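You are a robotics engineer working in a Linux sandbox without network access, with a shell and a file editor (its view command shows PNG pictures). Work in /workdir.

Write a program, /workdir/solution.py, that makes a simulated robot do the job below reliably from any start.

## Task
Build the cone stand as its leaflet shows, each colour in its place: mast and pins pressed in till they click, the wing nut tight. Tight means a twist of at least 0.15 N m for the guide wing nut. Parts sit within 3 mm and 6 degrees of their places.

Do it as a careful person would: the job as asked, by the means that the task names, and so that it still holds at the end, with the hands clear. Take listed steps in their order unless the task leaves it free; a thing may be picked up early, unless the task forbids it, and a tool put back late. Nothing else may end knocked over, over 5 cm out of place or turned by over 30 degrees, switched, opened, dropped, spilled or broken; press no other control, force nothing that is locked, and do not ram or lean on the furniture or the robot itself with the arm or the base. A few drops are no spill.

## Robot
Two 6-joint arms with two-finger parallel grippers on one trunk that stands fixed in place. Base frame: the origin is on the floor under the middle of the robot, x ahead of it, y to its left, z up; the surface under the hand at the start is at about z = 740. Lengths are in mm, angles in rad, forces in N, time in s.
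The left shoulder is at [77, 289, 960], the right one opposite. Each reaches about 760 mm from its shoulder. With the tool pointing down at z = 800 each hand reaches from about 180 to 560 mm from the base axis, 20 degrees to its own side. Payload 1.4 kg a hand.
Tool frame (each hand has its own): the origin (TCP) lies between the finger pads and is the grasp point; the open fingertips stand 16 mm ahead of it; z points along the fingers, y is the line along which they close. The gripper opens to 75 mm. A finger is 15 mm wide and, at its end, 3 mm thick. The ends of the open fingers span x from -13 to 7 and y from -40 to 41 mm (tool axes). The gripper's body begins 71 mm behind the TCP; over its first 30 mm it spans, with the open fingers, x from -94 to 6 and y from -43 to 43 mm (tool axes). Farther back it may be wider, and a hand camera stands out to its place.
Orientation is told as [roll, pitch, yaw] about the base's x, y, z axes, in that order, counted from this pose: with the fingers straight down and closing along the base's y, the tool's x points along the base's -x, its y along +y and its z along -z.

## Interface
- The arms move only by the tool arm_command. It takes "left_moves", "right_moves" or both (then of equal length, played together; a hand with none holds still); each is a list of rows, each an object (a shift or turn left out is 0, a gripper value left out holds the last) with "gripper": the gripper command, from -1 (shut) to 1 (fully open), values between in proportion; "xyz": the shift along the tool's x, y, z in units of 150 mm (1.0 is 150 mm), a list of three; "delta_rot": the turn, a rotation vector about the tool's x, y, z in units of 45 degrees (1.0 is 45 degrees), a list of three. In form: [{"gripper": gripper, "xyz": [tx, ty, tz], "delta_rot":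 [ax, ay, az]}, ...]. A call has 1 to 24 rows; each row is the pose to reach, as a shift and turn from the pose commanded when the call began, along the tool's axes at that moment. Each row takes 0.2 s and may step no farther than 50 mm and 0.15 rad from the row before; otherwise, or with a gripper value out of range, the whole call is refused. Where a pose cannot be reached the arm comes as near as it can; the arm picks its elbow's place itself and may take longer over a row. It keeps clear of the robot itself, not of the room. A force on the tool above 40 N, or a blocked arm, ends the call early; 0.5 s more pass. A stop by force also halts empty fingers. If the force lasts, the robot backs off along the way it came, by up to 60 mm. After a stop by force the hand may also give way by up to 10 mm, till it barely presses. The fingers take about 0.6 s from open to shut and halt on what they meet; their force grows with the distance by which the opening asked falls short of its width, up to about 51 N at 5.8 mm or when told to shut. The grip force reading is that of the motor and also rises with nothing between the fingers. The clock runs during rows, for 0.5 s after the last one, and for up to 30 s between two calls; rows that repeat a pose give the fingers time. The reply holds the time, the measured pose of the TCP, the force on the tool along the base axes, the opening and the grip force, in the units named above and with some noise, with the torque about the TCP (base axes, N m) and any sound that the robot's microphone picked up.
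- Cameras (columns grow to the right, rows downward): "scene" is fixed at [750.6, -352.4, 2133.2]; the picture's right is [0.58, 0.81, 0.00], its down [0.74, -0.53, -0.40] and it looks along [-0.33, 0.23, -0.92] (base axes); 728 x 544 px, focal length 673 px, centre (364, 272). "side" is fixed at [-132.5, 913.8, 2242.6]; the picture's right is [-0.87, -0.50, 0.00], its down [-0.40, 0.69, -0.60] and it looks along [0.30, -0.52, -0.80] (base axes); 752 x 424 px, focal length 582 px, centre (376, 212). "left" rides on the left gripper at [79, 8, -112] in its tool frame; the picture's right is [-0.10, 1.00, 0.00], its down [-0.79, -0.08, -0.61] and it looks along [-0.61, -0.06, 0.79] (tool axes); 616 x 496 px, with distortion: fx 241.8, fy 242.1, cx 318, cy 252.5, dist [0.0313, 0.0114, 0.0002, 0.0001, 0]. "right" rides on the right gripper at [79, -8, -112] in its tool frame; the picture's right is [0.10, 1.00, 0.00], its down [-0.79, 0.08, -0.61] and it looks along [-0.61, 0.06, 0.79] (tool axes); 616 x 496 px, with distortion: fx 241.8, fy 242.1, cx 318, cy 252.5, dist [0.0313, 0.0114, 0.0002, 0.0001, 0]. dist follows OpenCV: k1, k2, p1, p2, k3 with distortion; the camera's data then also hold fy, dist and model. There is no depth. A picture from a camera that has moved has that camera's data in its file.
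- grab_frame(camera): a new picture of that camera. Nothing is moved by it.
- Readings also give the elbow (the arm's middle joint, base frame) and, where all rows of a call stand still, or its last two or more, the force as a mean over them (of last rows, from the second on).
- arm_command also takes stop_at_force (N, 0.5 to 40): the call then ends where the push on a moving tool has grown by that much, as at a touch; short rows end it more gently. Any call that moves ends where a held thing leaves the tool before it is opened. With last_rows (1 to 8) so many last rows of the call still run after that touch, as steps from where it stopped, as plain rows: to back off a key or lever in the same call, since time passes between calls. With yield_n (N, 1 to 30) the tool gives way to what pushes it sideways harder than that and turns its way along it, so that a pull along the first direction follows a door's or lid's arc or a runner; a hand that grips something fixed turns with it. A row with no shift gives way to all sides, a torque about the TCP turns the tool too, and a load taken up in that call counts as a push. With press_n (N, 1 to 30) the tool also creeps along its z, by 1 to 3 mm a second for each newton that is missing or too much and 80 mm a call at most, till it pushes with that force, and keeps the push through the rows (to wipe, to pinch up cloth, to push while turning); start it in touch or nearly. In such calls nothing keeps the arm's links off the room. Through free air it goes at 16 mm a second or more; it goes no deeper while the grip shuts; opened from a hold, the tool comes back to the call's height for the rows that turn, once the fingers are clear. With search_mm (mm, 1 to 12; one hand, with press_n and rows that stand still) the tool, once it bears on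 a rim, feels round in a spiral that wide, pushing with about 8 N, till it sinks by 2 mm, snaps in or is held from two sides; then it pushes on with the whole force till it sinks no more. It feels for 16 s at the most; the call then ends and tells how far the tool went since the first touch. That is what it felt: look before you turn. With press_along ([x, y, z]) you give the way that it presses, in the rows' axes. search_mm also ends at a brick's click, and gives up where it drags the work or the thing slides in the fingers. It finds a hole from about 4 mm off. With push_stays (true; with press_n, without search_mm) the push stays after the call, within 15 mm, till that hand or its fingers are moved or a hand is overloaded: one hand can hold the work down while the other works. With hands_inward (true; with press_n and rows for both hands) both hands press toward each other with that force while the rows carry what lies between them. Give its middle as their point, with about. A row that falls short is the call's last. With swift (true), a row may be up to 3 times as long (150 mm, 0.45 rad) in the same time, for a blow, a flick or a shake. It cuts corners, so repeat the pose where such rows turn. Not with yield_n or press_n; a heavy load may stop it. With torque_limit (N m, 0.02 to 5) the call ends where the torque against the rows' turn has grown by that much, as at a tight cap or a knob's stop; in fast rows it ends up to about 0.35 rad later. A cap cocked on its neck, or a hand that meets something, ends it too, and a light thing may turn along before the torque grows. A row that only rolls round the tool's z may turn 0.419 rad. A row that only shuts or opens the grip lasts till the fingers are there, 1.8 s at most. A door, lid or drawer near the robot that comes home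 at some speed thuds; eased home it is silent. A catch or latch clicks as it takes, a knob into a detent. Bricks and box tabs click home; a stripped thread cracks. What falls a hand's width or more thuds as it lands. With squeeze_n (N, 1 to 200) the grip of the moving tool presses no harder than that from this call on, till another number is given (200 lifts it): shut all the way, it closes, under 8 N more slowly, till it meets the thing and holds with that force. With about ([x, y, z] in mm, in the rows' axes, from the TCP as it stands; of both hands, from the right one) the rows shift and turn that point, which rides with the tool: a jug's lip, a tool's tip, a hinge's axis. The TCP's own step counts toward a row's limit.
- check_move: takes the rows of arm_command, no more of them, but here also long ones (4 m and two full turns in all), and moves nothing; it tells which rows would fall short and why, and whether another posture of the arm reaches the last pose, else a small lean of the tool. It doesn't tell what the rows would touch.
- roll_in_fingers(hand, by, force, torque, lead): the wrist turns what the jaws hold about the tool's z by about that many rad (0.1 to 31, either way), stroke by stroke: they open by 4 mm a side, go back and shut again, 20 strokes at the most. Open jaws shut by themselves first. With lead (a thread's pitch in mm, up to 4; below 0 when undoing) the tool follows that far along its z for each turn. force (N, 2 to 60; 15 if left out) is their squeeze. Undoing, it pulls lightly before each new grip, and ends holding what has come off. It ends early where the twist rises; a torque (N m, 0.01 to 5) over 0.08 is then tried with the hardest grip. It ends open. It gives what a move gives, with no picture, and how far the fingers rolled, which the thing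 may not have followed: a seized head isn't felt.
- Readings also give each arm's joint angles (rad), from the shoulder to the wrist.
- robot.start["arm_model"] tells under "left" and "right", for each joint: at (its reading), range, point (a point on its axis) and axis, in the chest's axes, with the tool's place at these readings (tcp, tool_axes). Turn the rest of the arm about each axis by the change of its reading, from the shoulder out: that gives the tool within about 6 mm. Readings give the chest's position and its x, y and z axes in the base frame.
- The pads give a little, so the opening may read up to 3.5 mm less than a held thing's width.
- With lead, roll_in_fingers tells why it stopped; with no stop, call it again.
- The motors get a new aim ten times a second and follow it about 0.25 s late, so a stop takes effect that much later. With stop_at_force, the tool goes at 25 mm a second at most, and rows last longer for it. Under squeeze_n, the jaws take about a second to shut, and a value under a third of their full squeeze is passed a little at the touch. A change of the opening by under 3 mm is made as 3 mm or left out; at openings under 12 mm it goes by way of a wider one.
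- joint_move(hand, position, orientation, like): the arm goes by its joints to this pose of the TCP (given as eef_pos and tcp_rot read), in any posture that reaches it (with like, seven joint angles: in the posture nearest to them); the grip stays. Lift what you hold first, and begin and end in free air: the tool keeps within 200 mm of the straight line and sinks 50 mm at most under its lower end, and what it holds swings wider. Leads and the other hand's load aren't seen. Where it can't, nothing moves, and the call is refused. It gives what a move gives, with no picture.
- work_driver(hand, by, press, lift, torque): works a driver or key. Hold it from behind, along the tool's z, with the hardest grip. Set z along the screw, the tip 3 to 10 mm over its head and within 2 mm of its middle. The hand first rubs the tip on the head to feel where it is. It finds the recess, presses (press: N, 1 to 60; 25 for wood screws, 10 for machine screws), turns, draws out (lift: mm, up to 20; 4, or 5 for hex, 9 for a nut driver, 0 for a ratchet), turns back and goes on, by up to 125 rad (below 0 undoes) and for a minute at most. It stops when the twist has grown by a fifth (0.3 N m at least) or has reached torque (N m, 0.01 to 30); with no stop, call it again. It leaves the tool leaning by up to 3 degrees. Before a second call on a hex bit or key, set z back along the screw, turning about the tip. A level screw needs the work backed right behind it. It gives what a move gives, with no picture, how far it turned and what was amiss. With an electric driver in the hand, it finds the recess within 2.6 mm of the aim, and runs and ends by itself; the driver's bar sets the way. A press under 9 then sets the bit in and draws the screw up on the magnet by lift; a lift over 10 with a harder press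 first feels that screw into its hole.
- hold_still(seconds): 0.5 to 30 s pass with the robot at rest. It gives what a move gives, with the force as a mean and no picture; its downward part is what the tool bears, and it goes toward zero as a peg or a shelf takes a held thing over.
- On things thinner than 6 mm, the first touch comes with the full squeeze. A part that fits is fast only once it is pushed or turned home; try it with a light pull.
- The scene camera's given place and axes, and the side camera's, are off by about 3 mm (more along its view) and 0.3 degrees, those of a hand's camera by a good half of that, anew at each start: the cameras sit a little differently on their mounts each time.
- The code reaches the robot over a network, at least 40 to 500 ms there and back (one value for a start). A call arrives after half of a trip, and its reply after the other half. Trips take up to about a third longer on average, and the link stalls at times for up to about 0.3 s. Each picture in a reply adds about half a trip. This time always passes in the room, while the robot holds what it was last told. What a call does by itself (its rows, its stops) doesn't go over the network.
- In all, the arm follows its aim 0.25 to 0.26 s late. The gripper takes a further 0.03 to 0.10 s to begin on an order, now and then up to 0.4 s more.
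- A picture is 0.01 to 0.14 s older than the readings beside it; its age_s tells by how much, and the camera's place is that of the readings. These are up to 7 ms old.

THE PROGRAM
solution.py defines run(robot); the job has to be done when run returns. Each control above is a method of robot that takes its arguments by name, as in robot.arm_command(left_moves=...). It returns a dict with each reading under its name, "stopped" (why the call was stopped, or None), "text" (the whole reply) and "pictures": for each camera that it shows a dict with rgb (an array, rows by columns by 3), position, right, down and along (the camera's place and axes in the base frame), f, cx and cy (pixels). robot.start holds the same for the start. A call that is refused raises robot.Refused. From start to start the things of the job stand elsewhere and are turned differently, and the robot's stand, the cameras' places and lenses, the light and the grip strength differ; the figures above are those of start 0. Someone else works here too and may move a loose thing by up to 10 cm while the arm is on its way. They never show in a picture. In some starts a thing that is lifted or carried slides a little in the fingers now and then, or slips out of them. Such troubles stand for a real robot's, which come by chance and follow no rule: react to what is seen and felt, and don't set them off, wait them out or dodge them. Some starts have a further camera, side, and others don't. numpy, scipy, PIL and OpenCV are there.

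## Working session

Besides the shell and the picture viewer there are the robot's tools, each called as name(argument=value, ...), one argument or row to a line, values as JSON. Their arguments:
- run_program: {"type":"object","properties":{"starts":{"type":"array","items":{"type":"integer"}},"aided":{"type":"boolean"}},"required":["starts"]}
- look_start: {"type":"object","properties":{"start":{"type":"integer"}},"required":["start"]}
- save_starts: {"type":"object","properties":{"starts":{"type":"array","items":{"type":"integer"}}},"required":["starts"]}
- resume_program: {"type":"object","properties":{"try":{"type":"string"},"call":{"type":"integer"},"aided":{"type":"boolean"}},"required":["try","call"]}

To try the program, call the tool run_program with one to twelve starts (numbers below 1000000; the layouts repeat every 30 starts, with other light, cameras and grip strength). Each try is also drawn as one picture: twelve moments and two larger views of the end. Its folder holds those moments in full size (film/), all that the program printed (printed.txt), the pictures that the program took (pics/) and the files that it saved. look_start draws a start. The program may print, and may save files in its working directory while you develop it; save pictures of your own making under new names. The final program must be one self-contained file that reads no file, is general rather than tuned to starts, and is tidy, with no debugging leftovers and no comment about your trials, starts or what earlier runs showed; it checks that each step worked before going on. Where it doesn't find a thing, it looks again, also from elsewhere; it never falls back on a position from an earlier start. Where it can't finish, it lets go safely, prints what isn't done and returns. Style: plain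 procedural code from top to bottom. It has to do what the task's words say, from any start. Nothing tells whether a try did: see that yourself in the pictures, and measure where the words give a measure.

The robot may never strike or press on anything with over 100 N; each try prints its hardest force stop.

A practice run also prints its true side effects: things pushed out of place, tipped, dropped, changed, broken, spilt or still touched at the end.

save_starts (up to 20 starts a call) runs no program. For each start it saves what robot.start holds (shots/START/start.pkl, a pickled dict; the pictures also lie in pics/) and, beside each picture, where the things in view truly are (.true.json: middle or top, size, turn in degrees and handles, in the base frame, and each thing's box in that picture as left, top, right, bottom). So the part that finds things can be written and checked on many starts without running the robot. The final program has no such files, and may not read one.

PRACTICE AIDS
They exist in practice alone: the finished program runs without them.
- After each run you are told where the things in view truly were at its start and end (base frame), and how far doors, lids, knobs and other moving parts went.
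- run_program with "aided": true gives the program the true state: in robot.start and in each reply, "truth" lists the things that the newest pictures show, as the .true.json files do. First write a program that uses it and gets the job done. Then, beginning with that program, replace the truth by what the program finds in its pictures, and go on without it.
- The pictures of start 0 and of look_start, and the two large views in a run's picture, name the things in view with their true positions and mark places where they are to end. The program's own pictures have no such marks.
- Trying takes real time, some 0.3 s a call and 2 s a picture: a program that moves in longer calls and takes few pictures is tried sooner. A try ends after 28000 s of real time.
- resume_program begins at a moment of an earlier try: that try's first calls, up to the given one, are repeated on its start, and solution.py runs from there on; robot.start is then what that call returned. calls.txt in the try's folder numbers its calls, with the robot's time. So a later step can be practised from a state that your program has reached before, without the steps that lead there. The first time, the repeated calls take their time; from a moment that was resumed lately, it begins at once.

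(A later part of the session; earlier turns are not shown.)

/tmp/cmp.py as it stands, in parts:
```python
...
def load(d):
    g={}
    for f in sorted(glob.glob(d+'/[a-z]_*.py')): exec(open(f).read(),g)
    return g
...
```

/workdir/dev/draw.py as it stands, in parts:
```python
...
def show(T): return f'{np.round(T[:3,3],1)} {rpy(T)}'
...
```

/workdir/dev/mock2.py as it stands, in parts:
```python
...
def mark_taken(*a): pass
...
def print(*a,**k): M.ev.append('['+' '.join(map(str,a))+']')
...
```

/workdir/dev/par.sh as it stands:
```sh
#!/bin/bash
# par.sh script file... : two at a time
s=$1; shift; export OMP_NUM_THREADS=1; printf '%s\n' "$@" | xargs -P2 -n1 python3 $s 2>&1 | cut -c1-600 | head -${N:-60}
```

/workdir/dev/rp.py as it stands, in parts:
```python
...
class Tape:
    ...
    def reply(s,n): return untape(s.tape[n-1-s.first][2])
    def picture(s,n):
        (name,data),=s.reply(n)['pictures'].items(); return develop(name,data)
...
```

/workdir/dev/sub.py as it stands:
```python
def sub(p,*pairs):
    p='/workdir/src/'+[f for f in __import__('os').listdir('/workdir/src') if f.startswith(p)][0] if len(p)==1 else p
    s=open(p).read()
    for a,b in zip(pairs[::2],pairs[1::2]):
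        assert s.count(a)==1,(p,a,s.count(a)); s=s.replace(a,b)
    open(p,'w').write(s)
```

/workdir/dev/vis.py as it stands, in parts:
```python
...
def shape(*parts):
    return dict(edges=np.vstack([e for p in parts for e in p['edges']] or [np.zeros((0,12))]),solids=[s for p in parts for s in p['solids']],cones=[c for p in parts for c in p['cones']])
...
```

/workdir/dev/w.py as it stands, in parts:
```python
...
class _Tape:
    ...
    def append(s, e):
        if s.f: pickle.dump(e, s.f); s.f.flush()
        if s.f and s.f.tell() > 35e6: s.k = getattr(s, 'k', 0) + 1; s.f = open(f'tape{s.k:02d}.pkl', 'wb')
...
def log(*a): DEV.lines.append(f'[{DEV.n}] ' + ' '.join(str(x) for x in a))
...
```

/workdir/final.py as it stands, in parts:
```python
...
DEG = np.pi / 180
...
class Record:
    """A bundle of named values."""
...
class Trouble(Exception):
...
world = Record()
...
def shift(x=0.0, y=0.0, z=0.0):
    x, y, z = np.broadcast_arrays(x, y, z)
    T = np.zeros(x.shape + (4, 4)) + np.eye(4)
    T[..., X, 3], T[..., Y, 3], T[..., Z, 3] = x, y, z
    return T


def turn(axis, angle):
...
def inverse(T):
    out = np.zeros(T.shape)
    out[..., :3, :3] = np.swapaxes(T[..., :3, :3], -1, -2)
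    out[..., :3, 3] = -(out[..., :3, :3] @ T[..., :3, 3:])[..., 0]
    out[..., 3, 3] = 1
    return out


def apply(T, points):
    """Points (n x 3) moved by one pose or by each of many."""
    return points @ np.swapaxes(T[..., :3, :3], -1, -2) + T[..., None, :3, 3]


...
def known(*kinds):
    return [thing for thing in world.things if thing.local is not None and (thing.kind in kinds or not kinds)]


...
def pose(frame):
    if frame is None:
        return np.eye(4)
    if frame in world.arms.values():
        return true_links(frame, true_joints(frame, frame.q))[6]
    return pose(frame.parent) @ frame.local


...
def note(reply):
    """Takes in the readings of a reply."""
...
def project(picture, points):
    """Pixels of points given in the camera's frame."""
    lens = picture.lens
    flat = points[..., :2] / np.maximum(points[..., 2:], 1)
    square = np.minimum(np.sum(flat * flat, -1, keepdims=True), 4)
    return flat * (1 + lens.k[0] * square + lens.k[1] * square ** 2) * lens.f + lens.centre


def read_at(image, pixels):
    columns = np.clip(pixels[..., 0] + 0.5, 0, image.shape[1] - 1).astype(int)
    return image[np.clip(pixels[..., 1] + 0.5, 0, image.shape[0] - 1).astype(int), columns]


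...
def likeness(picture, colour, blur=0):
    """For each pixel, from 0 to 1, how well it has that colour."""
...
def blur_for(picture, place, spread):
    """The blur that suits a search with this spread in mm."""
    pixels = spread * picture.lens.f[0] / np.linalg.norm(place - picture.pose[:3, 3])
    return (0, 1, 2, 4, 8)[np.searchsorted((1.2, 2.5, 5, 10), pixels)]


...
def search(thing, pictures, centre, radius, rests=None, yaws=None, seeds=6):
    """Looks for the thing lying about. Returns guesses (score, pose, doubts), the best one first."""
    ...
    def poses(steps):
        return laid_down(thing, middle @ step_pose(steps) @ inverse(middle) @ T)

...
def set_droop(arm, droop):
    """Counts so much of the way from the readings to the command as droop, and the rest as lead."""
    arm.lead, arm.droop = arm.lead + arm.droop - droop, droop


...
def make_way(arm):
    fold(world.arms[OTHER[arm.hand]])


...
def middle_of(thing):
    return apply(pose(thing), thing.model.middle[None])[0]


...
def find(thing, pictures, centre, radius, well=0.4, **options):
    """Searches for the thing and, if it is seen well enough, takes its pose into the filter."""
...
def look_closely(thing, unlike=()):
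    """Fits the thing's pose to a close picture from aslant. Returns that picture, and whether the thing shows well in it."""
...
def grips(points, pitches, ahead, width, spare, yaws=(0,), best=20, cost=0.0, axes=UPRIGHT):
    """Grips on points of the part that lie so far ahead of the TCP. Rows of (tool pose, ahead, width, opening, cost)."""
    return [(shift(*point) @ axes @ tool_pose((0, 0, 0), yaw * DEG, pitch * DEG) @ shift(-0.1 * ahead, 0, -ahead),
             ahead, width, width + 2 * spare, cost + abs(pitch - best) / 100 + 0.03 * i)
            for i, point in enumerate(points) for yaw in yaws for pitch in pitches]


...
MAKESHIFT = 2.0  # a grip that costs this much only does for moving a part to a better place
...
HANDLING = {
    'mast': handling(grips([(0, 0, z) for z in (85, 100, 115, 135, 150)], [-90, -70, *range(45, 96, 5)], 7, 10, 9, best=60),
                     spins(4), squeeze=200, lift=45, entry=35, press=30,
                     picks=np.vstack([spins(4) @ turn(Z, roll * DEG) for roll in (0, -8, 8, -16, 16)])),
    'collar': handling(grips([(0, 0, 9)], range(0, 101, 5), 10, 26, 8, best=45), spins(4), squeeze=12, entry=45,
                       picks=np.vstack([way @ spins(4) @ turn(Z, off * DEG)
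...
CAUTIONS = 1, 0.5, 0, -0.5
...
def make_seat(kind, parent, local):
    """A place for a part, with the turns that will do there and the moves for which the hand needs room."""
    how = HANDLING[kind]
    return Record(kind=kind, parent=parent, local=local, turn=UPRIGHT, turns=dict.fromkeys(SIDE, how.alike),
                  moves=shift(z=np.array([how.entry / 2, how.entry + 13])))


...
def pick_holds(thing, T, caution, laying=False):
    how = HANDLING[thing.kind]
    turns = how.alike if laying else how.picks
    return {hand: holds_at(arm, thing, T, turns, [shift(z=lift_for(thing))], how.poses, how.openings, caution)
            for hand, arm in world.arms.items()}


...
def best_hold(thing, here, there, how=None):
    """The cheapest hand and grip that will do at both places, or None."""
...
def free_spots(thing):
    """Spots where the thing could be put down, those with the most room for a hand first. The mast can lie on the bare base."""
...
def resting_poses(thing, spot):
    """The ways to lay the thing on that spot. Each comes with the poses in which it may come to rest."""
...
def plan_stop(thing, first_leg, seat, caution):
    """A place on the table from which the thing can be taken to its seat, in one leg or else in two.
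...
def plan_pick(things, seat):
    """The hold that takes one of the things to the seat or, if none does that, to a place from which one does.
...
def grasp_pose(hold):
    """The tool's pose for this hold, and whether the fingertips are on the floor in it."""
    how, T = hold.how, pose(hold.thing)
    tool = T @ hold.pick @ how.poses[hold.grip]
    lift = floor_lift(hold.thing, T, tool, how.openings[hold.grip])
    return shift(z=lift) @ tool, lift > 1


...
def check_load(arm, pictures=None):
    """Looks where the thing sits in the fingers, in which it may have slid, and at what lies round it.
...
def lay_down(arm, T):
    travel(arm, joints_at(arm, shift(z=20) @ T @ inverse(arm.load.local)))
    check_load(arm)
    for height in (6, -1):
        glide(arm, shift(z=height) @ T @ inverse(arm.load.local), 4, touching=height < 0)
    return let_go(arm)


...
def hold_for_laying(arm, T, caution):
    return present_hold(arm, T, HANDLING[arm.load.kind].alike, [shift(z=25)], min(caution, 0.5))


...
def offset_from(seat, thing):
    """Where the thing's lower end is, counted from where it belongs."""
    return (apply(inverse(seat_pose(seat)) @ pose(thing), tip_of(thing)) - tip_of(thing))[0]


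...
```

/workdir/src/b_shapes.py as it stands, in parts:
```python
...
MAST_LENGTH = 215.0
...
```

```bash
cd /workdir; cat > /tmp/e1.py <<'EOF'
import sys; sys.path.insert(0,'/workdir/dev')
from sub import sub
sub('d', """            set_droop(arm, np.clip(arm.droop + 0.7 * (arm.lead - lead), -2 * friction, 2 * friction))
""", """            most = 2 * friction + STRETCH_DROOP * max(1.1 - arm.q[2], 0)
            set_droop(arm, np.clip(arm.droop + 0.7 * (arm.lead - lead), -most, most))
""", """PARKED = np.array""", """STRETCH_DROOP = np.array([0, 5, 10, 5, 0, 0]) * DEG  # the straighter the elbow, the more a millimetre takes of the joints
PARKED = np.array""")
sub('g', """        check_load(arm)
        if count in (0, 3, 7, 12):
""", """        check_load(arm)
        if not arm.proper and height < HANDLING[seat.kind].entry - 15:
            make_way(arm)
            return
        if not arm.proper:
            break
        if count in (0, 3, 7, 12):
""", """    allowing for how far it has landed from the aim so far.\"\"\"
""", """    allowing for how far it has landed from the aim so far. One that gives way in the fingers far down its peg is left there.\"\"\"
""", """        if quality > 0.53 and amount > 20 and np.linalg.norm(offset_from(seat, thing)) < 5 and (clicked or colours[-1] > -0.8):
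""", """        well, near = (0.53 if steep else 0.63, 3.5) if seat.kind == 'guide' else (0.53, 5)
        if quality > well and amount > 20 and np.linalg.norm(offset_from(seat, thing)) < near and (clicked or colours[-1] > -0.8):
""")
sub('e', """    thing.local, spots = None, []
    for _, T, _ in search""", """    if thing.kind == 'guide' and everywhere and find(thing, scene, centre, radius, rests=[STEM_UP]) and look_closely(thing)[1]:
        return True
    thing.local, spots = None, []
    for _, T, _ in search""", """LOOSE = (""", """STEM_UP = turn(Y, -np.pi / 2)
LOOSE = (""")
EOF
python3 /tmp/e1.py; cat > /tmp/t1.py <<'EOF'
import sys; sys.path.insert(0,'/workdir/dev'); import rp
t=ck('/workdir/runs/053_start211/ck_0834.bin')
for n in range(835,842): print(n,t.tape[n-1-t.first][0],t.tape[n-1-t.first][1] if t.tape[n-1-t.first][0]=='grab_frame' else '')
g=next(x for x in world.things if x.kind=='guide'); print(g.last_seen)
for n in range(835,845):
    if t.tape[n-1-t.first][0]!='grab_frame': note(t.reply(n))
    elif n>835: break
p=t.picture(n); print(n,p.name)
import time; t0=time.time()
for s,T,_ in search(g,[p],g.last_seen,160,rests=[STEM_UP]): print('%.2f'%s,show(T))
print(find(g,[p],g.last_seen,160,rests=[STEM_UP]), time.time()-t0)
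if g.local is not None:
    print(middle_of(g), show(pose(g)))
    seat=make_seat('guide',*known('mast'),shift(z=MAST_LENGTH))
    h=plan_pick([g],seat); print(h and (h.arm.hand,h.grip,h.cost,show(grasp_pose(h)[0])), time.time()-t0)
cv2.imwrite('/tmp/a.png',cv2.resize(t.reply(n)['pictures']['scene']['rgb'][60:360,250:650,::-1],None,fx=2,fy=2,interpolation=cv2.INTER_CUBIC))
out()
EOF
OMP_NUM_THREADS=1 python3 /tmp/t1.py; grep -i "guide" runs/053_start211/*.txt | grep -v "log.txt\|printed" | cut -c1-300 | head -3
```

```text
835 grab_frame {'camera': 'scene'}
836 arm_command 
837 arm_command 
838 arm_command 
839 grab_frame {'camera': 'scene'}
840 arm_command 
841 arm_command 
[456.89  61.52 959.67]
839 scene
0.79 [381.5 113.7 821.8] [175.6 -90.    0. ]
0.69 [375.9  28.  821.8] [176.4 -90.    0. ]
0.62 [388.9  91.2 821.8] [ -4.5 -90.    0. ]
0.56 [392.3 114.2 821.8] [ -6.1 -90.    0. ]
0.56 [392.1 151.4 821.8] [ -4.3 -90.    0. ]
0.50 [383.8  27.9 821.8] [ -2.5 -90.    0. ]
True 1.90879225730896
[387.44 113.31 785.9 ] [381.5 113.8 821.8] [-177.3  -90.    -7. ]
None 2.130012273788452
[834]   fit scene guid:0.73/101/tmp/t1.py:10: UserWarning: Gimbal lock detected. Setting third angle to zero since it is not possible to uniquely determine all angles.
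  for s,T,_ in search(g,[p],g.last_seen,160,rests=[STEM_UP]): print('%.2f'%s,show(T))
```

View /tmp/a.png

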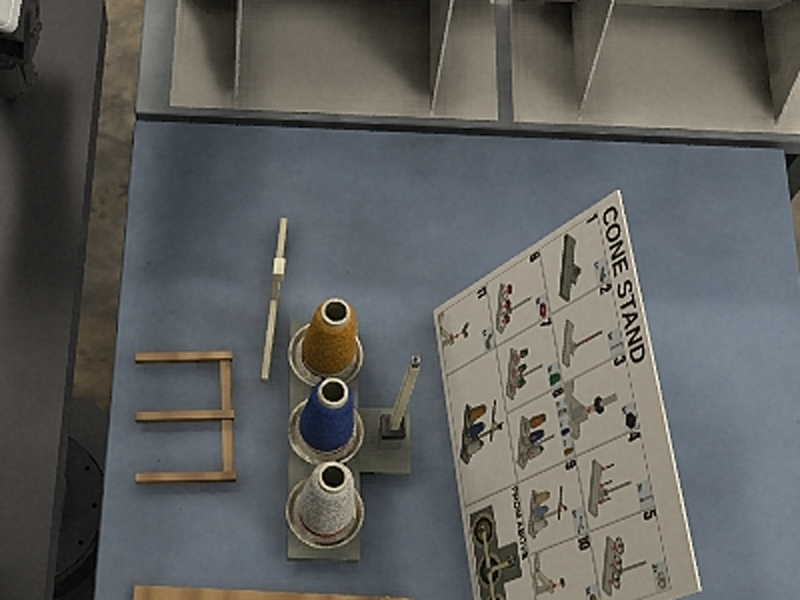

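```bash
cd /workdir; for r in 201 202; do sed -n '/STEP nut/,$p' runs/053_start$r/log.txt | grep "TROUBLE\|HUNT\|PLAN\|STOP\|ANEW\|PULL\|in hand\|SLID" | sed 's/  */ /g' | cut -c1-105 | head -42; echo; done
```

```text
[984] HUNT nut
[992] PLAN nut ('right', 44, '2.5', '[ 350.8 -313.2 757.5] [ 177.9 -10.6 -149.7]')
[1002] in hand [-0.3 0.1 0.4] [-0. -0.3 -0.4] [0.2 0.75 0.3 0.96 0.64 0.69]
[1005] in hand [-0.1 0.1 0.4] [ 0.1 -0.4 -0.4] [0.16 0.76 0.29 0.9 0.54 0.68]
[1008] in hand [-7.4 0.1 -1. ] [-0. 3.5 -1.4] [0.33 1.21 1.84 3.15 1.07 1.13]
[1008] SLID
[1009] in hand [-7.4 0.1 -0.9] [-0. 3.5 -1.4] [0.35 1.24 1.86 3.16 1.09 1.14]
[1012] in hand [-7.3 0.1 -1. ] [-0. 3.5 -1.5] [0.37 1.14 1.66 3.15 1.1 1.13]
[1014] TROUBLE the nut sits badly in the fingers 
[1014] STOP [ 330.4 -128. 755.1] [ 90. 0. 150.]
[1017] in hand [-3.5 0.7 6.5] [ 0.9 -4.4 -0.3] [0.24 1.95 0.54 2.01 0.78 1.36]
[1027] PLAN nut ('left', 79, '4.3', '[ 327.4 -120.7 767.3] [179.8 35.1 149.4]')
[1037] in hand [1.7 0.2 0.1] [-0.3 0.4 0.2] [0.5 0.45 0.17 0.62 0.75 1.03]
[1037] STOP [ 335. -129.2 755.1] [ 90. 0. 180.]
[1039] in hand [1.7 0.2 0.1] [-0.3 0.3 0.1] [0.52 0.46 0.14 0.59 0.67 0.95]
[1052] PLAN nut ('right', 78, '4.7', '[ 329.3 -124.7 768.3] [-178.1 25.3 179.3]')
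[1061] in hand [-0.5 -0.4 -1. ] [ 0.2 -0. -1.2] [0.47 0.56 0.19 0.63 0.74 1.06]
[1061] STOP [ 335. -129.2 755.1] [ 90. 0. 180.]
[1063] in hand [-0.6 -0.4 -1. ] [ 0.1 -0.1 -1.6] [0.48 0.57 0.16 0.61 0.66 1.01]
[1074] PLAN nut ('left', 88, '4.9', '[ 332.4 -124.3 768.3] [179.8 -6.7 10.2]')
[1085] in hand [ 0.4 -0.1 1.5] [0. 0. 0.6] [0.44 0.54 0.19 0.63 0.75 0.96]
[1085] STOP [357. 409.6 747.1] [90. 0. 60.]
[1089] in hand [ 0.4 -0.1 1.5] [ 0.1 -0.1 0.8] [0.46 0.57 0.17 0.62 0.68 0.94]
[1099] TROUBLE no good grip on the nut 
[1100] PLAN nut ('left', 88, '5.2', '[357.4 399.3 760.3] [ 178.6 27.2 -119.3]')
[1110] in hand [-0.5 0.4 -0.8] [-0.3 -0.3 1.6] [0.44 0.5 0.2 0.63 0.75 1.07]
[1110] STOP [ 343. -115.4 755.1] [ 90. 0. -60.]
[1113] in hand [-0.7 0.4 -0.7] [-0.2 -0.1 2.2] [0.45 0.52 0.16 0.62 0.67 1.01]
[1127] PLAN nut ('left', 18, '3.4', '[ 329.5 -125.6 765.4] [-177.1 -26.9 18.7]')
[1139] in hand [-2.6 -0.1 3.7] [-0.1 -0.1 0.4] [0.18 0.61 0.36 1. 0.68 0.66]
[1142] in hand [-2.6 -0.1 3.7] [-0.1 -0.1 0.4] [0.22 0.66 0.44 1.05 0.71 0.66]
[1144] in hand [-2.6 -0.2 3.8] [-0.2 -0. 0.3] [0.17 0.68 0.39 1. 0.63 0.66]
[1146] in hand [-2.6 -0.2 3.8] [-0.3 -0.1 0.3] [0.15 0.69 0.4 0.94 0.56 0.65]
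[1148] in hand [-2.6 -0.2 3.8] [-0.3 -0.1 0.3] [0.19 0.73 0.47 0.99 0.6 0.66]
[1157] PULL 75 [ 0.37 -1.18 6.05] [ 0.54 -0.79 7.04]

[857] HUNT nut
[865] PLAN nut ('left', 79, '4.1', '[ 332.4 -193.9 759. ] [-178.1 36.3 146.2]')
[877] in hand [ 1.6 0.2 -0.3] [-0.2 0.1 0.2] [0.5 0.44 0.17 0.62 0.76 1.03]
[877] STOP [360.4 127. 747.1] [ 90. 0. 150.]
[879] in hand [ 1.6 0.2 -0.2] [-0.2 0.1 0.3] [0.52 0.46 0.14 0.6 0.67 0.96]
[889] PLAN nut ('left', 79, '4.0', '[364.8 129.5 760.5] [179.7 3. 151. ]')
[899] in hand [-0.3 -0.6 -1.3] [ 0.4 -1.1 -0.6] [0.67 0.59 0.18 0.63 0.77 1.05]
[899] STOP [360.4 127. 747.1] [ 90. 0. 150.]
[901] in hand [-0.2 -0.7 -1.3] [ 0.4 -1.8 -0.7] [0.66 0.6 0.16 0.61 0.69 0.99]
[911] PLAN nut ('left', 79, '4.0', '[353.2 136.6 758.4] [179.2 36.6 149.4]')
[920] in hand [ 1.9 0.2 -1.1] [-0.2 0.9 0.6] [0.58 0.49 0.16 0.62 0.75 1.08]
[920] STOP [360.4 127. 747.1] [ 90. 0. 150.]
[922] in hand [ 1.8 0.2 -0.9] [-0.3 0.9 0.5] [0.59 0.5 0.14 0.59 0.67 0.99]
[932] PLAN nut ('left', 79, '4.0', '[367.2 128. 760.9] [180. 2.6 151.6]')
[941] in hand [ 1.7 0.1 -0.1] [-0.3 0.2 0.3] [0.68 0.58 0.17 0.62 0.75 1.03]
[941] STOP [360.4 127. 747.1] [ 90. 0. 150.]
[943] in hand [ 1.6 0.1 -0.1] [-0.3 0.1 0.3] [0.67 0.58 0.14 0.6 0.67 0.96]
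[952] TROUBLE no good grip on the nut 
[953] PLAN nut ('left', 66, '4.6', '[366.8 142.5 758.3] [-176.7 -19.8 -120.7]')
[964] in hand [-0.7 -0.1 2.5] [-0.3 -0.4 1.2] [0.23 0.7 0.19 1.06 0.65 0.71]
[964] STOP [380. 300. 740.] [ 0. 0. 120.]
[967] in hand [-0.6 -0.2 2.6] [-0.4 -0.4 1.4] [0.2 0.72 0.19 1. 0.54 0.7 ]
[980] PLAN nut ('right', 15, '1.4', '[377. 294.8 757.2] [-179.8 58. -140.1]')
[992] in hand [0.4 0. 0.1] [-0.1 -0.4 0.2] [0.23 0.93 0.18 1.31 0.64 0.75]
[995] in hand [ 0.3 -0. -0.3] [-0. 0.2 0.1] [0.19 0.93 0.16 1.25 0.54 0.75]
[996] in hand [ 0.2 -0. -0.5] [-0. 0.7 0.1] [0.17 0.92 0.16 1.19 0.49 0.76]
[1001] in hand [ 0.3 -0. -0.5] [-0. 0.8 0. ] [0.16 0.92 0.16 1.15 0.45 0.77]
[1003] in hand [ 0.6 -0. -0.8] [-0.1 0.9 -0. ] [0.2 0.51 0.26 1.14 0.49 0.77]
[1015] PULL 65 [0.51 0.36 6.19] [-0.01 0.24 6.67]
```

```bash
cd /workdir; cat > /tmp/e2.py <<'EOF'
import sys; sys.path.insert(0,'/workdir/dev')
from sub import sub
sub('f', """    shape = thing.model
    for rests in shape.layings:
""", """    shape = thing.model
    on_its_bar = thing.kind == 'guide' and pose(thing)[Z, X] > 0.8
    for rests in shape.layings + [[STEM_UP]] if on_its_bar else shape.layings:
""", """            stops.append(Record(pose""", """            if first and thing.kind in ('nut', 'guide') and poses[0][Z, Z] < 0.5:
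                first.cost += UNSTEADY
            stops.append(Record(pose""", """STEEP = range""", """UNSTEADY = 3.0  # the cost of laying a part down so that it may roll or tip
STEEP = range""", """yaws=(0, 180), cost=0.6),
""", """yaws=(0, 180), cost=0.6)
                      + grips([(0, 0, 6)], range(75, 131, 10), 6, 20, 8, yaws=(180,), best=90, cost=MAKESHIFT),
""")
sub('g', """    \"\"\"Lays the load on the first free spot that the hand can bring it to.\"\"\"
    places = [poses[0] for spot in free_spots(arm.load) for poses in resting_poses(arm.load, spot)]
    for caution in CAUTIONS[1:]:
        for T in places:
            hold = hold_for_laying(arm, T, caution)
            if hold:
                return lay_down(arm, T @ hold.turn)
""", """    \"\"\"Lays the load on the first free spot that the hand can bring it to, as it seems to sit or else as it was gripped.\"\"\"
    places = [poses[0] for spot in free_spots(arm.load) for poses in resting_poses(arm.load, spot)]
    for local in (arm.load.local, arm.nominal):
        arm.load.local = local
        for caution in CAUTIONS[1:]:
            for T in places:
                hold = hold_for_laying(arm, T, caution)
                if hold:
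                    return lay_down(arm, T @ hold.turn)
""")
EOF
python3 /tmp/e2.py; cat >> /tmp/t1.py <<'EOF'
if h:
    here=pick_holds(g,pose(g),0.5)
    for c in (0.5,0):
        pl=plan_stop(g, lambda _, holds: best_hold(g, here, holds), seat, c); print(pl and (pl[0].cost, show(pl[1])))
EOF
OMP_NUM_THREADS=1 python3 -W ignore /tmp/t1.py | tail -5; sed -n 1,12p dev/mock2.py | cut -c1-200
```

```text
[387.44 113.31 785.9 ] [381.5 113.8 821.8] [-177.3  -90.    -7. ]
('left', np.int64(121), np.float64(6.544154442697263), '[388.6 113.2 827.7] [180.   -5.  175.7]') 7.326497316360474
[834]   fit scene guid:0.73/101
(np.float64(6.102200902503836), '[284.  165.  821.8] [180. -90.   0.]')
(np.float64(6.186199775799137), '[284.8  87.  833.8] [-150.  -90.    0.]')
"""kinematic mock of the whole job on surveyed worlds: mock2.py ck.bin ..."""
import sys; sys.path.insert(0,'/workdir/dev'); import rp, time, traceback
DEV.shots=False
M=Record(t=0,ev=[],worst=40)
def checkpoint(name=''): pass
def play(arm,joints,opening=None,touching=False,**o):
    if opening is not None: arm.opening=opening
    if not arm.load and len(joints)<30:
        g=hand_gaps(arm,true_links(arm,joints[-1:])[6]@arm.tool.local,arm.opening).min()
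        if g<-1.5: M.ev.append('gap%.0f'%g)
    arm.q=readings_for(arm,joints[-1]); M.t+=0.2*len(joints)+0.9; return {'stopped':None,'text':''}
def push(arm,force,drop=0): world.clicks+=force>15; M.t+=1.5; return {'stopped':None,'text':''}
```

```bash
cd /workdir; cat > /tmp/e3.py <<'EOF'
import sys; sys.path.insert(0,'/workdir/dev')
from sub import sub
sub('e', """        alike = likeness(picture, next(iter(shape.paint)), blur_for(picture, spots[0], shape.radius / 3))
        hints = hints + read_at(alike, project(picture, apply(inverse(picture.pose), spots)))
        mark_taken(picture, ())
""", """        mark_taken(picture, known('gold') if 'brass' in shape.paint else ())
        alike = likeness(picture, next(iter(shape.paint)), blur_for(picture, spots[0], shape.radius / 3))
        hints = hints + read_at(alike * ~picture.taken, project(picture, apply(inverse(picture.pose), spots)))
""")
EOF
python3 /tmp/e3.py; sed -n '/^def likeness/,/^def [a-k,m-z]/p;/^def mark_taken/,/^$/p' src/c_vision.py; python3 dev/final.py; time dev/par.sh dev/mock2.py $(head -2 dev/cks2.txt); sed -n 1,40p final.py; wc final.py
```

```text
def likeness(picture, colour, blur=0):
    """For each pixel, from 0 to 1, how well it has that colour."""
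    if (colour, blur) not in picture.maps:
        if blur:
            alike = cv2.GaussianBlur(likeness(picture, colour), (0, 0), blur)
        elif colour.startswith('not '):
            alike = 1 - likeness(picture, colour[4:])
        elif colour == 'chrome':
            alike = likeness(picture, 'steel')
        elif colour == 'steel':
            alike = oddness(picture)
        else:
            mean, spread = np.array(COLOURS[colour], np.float32)
            alike = 1 / (1 + (np.sum(np.square((picture.tints - mean) / spread), -1) / 6) ** 3)
        picture.maps[colour, blur] = alike
    return picture.maps[colour, blur]


def grain(picture, blur=0):
def mark_taken(picture, things):
    """Marks the pixels that these things account for. A deck stays free but for its edges."""
    taken = np.zeros(picture.depth.shape, np.uint8)
    for thing in things:
        view = inverse(picture.pose) @ pose(thing)
        if thing.model.deck:
            samples, facing = outline(thing.model, inverse(view)[:3, 3])
            ends = apply(view, samples[facing, None, :3] + samples[facing, None, 3:] * np.array([[-0.5], [0.5]]))
            cv2.polylines(taken, project(picture, ends[ends[:, 0, Z] > 20]).round().astype(np.int32), False, 1, 2)
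        margin = 8 * (thing.kind in ROUGH if picture.name == 'scene' else thing.kind == 'trunk')
        for _, corners in thing.model.solids[bool(thing.model.deck):]:
            points = apply(view, corners + margin * np.sign(corners - corners.mean(0)))
            if points[:, Z].min() > 20:
                hull = cv2.convexHull(project(picture, points).round().astype(np.int32))
                cv2.fillConvexPoly(taken, hull, 1)
                cv2.polylines(taken, [hull], True, 1, 2)
    picture.taken = taken > 0

unused top set()
unread fields set()
2863 lines; {120: 62, 130: 0, 140: 0, 150: 0}
029_start1 cpu 27 robot 1023 mas:r32/1.6 col:r0/2.3 gap-3 gap-4 STOP strokes19
035_start0 cpu 28 robot 1071 mas:l23/2.0 gui:l22/2.3 gap-2 strokes19
"""Builds the cone stand: mast, collar, pins, dishes, pads, holders, cones, guide, washer and wing nut.

Every part has a small model of its edges. Pictures are fitted to these models in one filter, which also learns
how far each arm truly lies from its readings. Lengths are in mm, angles in rad, poses are 4 x 4 matrices.
"""
import re

import cv2
import numpy as np
from scipy.sparse.csgraph import dijkstra
from scipy.spatial import cKDTree
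from scipy.spatial.transform import Rotation

X, Y, Z = 0, 1, 2
DEG = np.pi / 180
TABLE = 740.0
SIDE = {'left': 1.0, 'right': -1.0}
SHOULDER = {'left': (60.0, 300.0, 960.0), 'right': (60.0, -300.0, 960.0)}
OTHER = {'left': 'right', 'right': 'left'}
JOINT_LOW = np.array([-2.583, -1.535, 0.035, -1.535, 0.035, -2.059])
JOINT_HIGH = np.array([3.019, 2.059, 3.054, 1.535, 3.106, 2.059])


class Record:
    """A bundle of named values."""

    def __init__(self, **fields):
        self.__dict__.update(fields)


class Trouble(Exception):
    """A step did not work out."""


world = Record()


# ---------------------------------------------------------------- poses and arm kinematics

def unit(v):
  2862  17446 138900 final.py
real	0m28.169s
user	0m55.056s
sys	0m0.258s
```

```bash
cd /workdir; ls /tmp/nut/*/ck*.bin | wc -l; sed -n 1,60p dev/mock_nut.py | cut -c1-220
```

```text
13
"""kinematic mock of the whole job on surveyed worlds: mock2.py ck.bin ..."""
import sys; sys.path.insert(0,'/workdir/dev'); import rp, time, traceback
DEV.shots=False
M=Record(t=0,ev=[],worst=40)
def checkpoint(name=''): pass
def play(arm,joints,opening=None,touching=False,**o):
    if opening is not None: arm.opening=opening
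    if not arm.load and len(joints)<30:
        g=hand_gaps(arm,true_links(arm,joints[-1:])[6]@arm.tool.local,arm.opening).min()
        if g<-1.5: M.ev.append('gap%.0f'%g)
    arm.q=readings_for(arm,joints[-1]); M.t+=0.2*len(joints)+0.9; return {'stopped':None,'text':''}
def push(arm,force,drop=0): world.clicks+=force>15; M.t+=1.5; return {'stopped':None,'text':''}
def set_grip(arm,opening,rows=1,**o): arm.opening=opening or arm.width; M.t+=2
def photograph(*n): M.t+=1; return [Record()]
def review(p): return set(known())
def fit(p,things=None,trial=False): return {t:(1,100) for t in known()}
def home_in(*a): pass
def aim_roughly(p): pass
def match_ends(*a): pass
def mark_taken(*a): pass
def colour_match(*a): return [1]
def examine(thing,point,radius):
    M.ev.append('STOP')
    if not look_from_near(point,150): M.ev.append('nolook')
    return True
def hunt(thing,everywhere): return False
def guide_skew(p): return 0
def screw_on(seat):
    nut=next(x for x in world.things if x.kind=='nut'); put(nut,seat.local,np.zeros(6),seat.parent)
    a,p,y=plan_strokes(nut,seat); M.ev.append('strokes%d'%len(y)); straighten(seat); return nut
def check_mast(m): pass
def find_load(*a): pass
_pick=pick_up
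def pick_up(hold): M.ev.append(f'{hold.thing.kind[:3]}:{hold.arm.hand[0]}{hold.grip}/{hold.cost:.1f}' if os.environ.get('V') or hold.cost>1.8 or hold.thing.kind=='mast' else ''); return _pick(hold)
import builtins
def print(*a,**k): M.ev.append('['+' '.join(map(str,a))+']')
_do=do
def do(*s):
    try: return _do(*s)
    except Trouble as e:
        print('FAIL',e); th=next(x for x in world.things if x.kind==s[1] and not x.built); put(th,shift(*s[3:]),np.zeros(6),s[2]); th.built=True
        for a in world.arms.values(): a.load=None
        return th

def screw_on(seat):
    seat.turns = dict.fromkeys(SIDE, spins(36))
    seat.moves = [shift(z=8), shift(z=21), turn(Z, -20 * DEG) @ shift(z=5), turn(Z, -40 * DEG) @ shift(z=5)]
    take(seat); return 1
_lay=lay_down
def lay_down(arm,T): M.ev.append('lay z%.2f at %.0f,%.0f'%(T[2,2],T[0,3],T[1,3])); return _lay(arm,T)
for path in sys.argv[1:]:
    ck0(path); M.ev=[]; M.t=0; t0=time.time()
    n=known('nut')
    if not n: builtins.print(path,'no nut'); continue
    M.ev.append(show(pose(n[0])))
    do(screw_on,'nut',known('mast')[0],0,0,MAST_LENGTH+14)
    builtins.print(path.split('/')[-2],'cpu %.0f'%(time.time()-t0),' '.join(M.ev),flush=True)
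```

```bash
cd /workdir; time V=1 dev/par.sh dev/mock_nut.py /tmp/nut/*/ck*.bin | sed 's/  */ /g' | cut -c1-250; cat > /tmp/t2.py <<'EOF'
import sys; sys.path.insert(0,'/workdir/dev'); import rp, re
L=open('/workdir/runs/053_start208/log.txt').read()
print('\n'.join(l[:120] for l in L.split('\n') if re.search('ASLANT|TROUBLE|HUNT',l))[-1500:])
EOF
python3 /tmp/t2.py
```

```text
047_start124 cpu 13 [ 548.2 -323.3 754.3] [ 90.4 -14.7 -36.9] nut:r55/4.3 gap-2 lay z1.00 at 350,165 STOP nut:r14/1.0
047_start121 cpu 14 [ 559.5 -487.1 746.1] [ 91.3 16.1 -28.1] nut:r90/7.3 lay z0.00 at 357,215 STOP nut:l17/1.8 gap-2
047_start128 cpu 10 [ 296.4 -173.9 758.4] [118.1 0.8 120. ] nut:r23/5.5 lay z0.00 at 330,307 STOP nut:l16/1.9 gap-2
047_start142 cpu 11 [ 317.9 -231.2 747.1] [ 91.2 -0.7 146.8] nut:l80/7.3 lay z0.00 at 345,157 STOP nut:l17/2.0 gap-2
049_start152 cpu 12 [ 479.5 -430.3 754.3] [89.8 17.3 11.5] nut:r90/7.2 lay z0.00 at 327,230 STOP nut:l16/1.8 gap-2
049_start162 cpu 13 [ 534.8 -335.2 754.1] [ 90.6 13.4 -177. ] nut:r79/7.0 lay z0.00 at 373,115 STOP nut:r16/2.1 gap-2
049_start167 cpu 11 [ 318.6 -377.5 755.3] [91.7 17.1 86.4] nut:r90/7.7 lay z0.00 at 326,225 STOP nut:l16/1.7 gap-2
049_start168 cpu 9 [ 356. -278.2 754.6] [91.7 18.3 -6.3] nut:r89/7.0 lay z0.00 at 380,-276 STOP nut:r14/1.7 gap-3
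049_start159 cpu 50 [ 239.7 -306.5 747. ] [ 85.8 22.6 170.7] nut:r75/8.7 lay z0.00 at 432,-320 STOP nut:r26/2.2 gap-2
051_start160 cpu 14 [ 321.5 -473.6 753.6] [ 86.8 -14.2 -67.1] nut:r54/4.1 lay z1.00 at 350,165 STOP nut:r13/0.9
051_start170 cpu 13 [ 495.6 -238.6 754.9] [ 91.2 17.1 -28.8] nut:r89/7.2 lay z0.00 at 300,143 STOP nut:l16/1.8 gap-2
051_start173 cpu 12 [ 499.8 -208.6 754.5] [89.8 17.3 8.2] nut:r90/7.3 lay z0.00 at 326,240 STOP nut:l16/1.7 gap-2
051_start182 cpu 16 [ 481.8 -431.5 754.4] [91.1 16.3 13. ] nut:r89/7.2 lay z0.00 at 300,158 STOP nut:l16/1.8 gap-2
[19] HUNT holder
[839] TROUBLE the washer has left the fingers 
[840] HUNT washer
[867] TROUBLE the washer has left the fingers 
[868] HUNT washer
[885] ASLANT -0.09 [ 480.  -120.1  782.2] [-17.  -38.3 -99.4]
[885] HUNT washer
[902] ASLANT -0.07 [ 480.5 -121.9  782.8] [  -6.3  -43.5 -113.2]
[944] TROUBLE the washer was missed by the fingers 
[945] HUNT washer
[974] TROUBLE the washer has left the fingers 
[975] HUNT washer
[994] ASLANT 0.77 [503.8  89.  876.5] [15.1 51.1 37.2]
[998] ASLANT 0.30 [481.3 -15.3 876.6] [-28.3 -12.2 133.2]
[998] HUNT washer
[1041] TROUBLE the washer has caught on its way down 
[1054] TROUBLE the washer was missed by the fingers 
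[1055] HUNT washer
[1071] ASLANT 0.52 [528.4  71.5 874.9] [-63.9  30.6  12.5]
[1075] ASLANT 0.84 [511.1  80.1 880. ] [   2.4  -43.1 -118.3]
[1079] HUNT washer
[1099] ASLANT 0.53 [527.4  79.2 877.2] [ -1.8 -40.2 -84.2]
[1103] ASLANT 0.85 [507.1  77.5 883.6] [ 40.4   2.6 148.7]
[1195] TROUBLE no washer is to be seen 
[1196] HUNT washer
[1214] ASLANT 0.60 [527.3  77.1 876.3] [ -6.5 -46.3 -79.5]
[1223] ASLANT 0.47 [511.3  68.7 889.5] [-32.6 -22.8 -28.1]
[1313] TROUBLE no washer is to be seen 
real	1m46.654s
user	3m17.323s
sys	0m4.243s
```

```bash
cd /workdir; cp -r src old/src_054; python3 dev/final.py solution.py; grep -n "log(\|checkpoint\|DEV\|traceback\|open(" solution.py; python3 -c "import solution; print('ok')"
```

```text
unused top set()
unread fields set()
2863 lines; {120: 62, 130: 0, 140: 0, 150: 0}
631:COLOURS = {  # mean and spread of log(red / green), log(blue / green) and log brightness
702:    logs = np.log(rgb + 8)
ok
```

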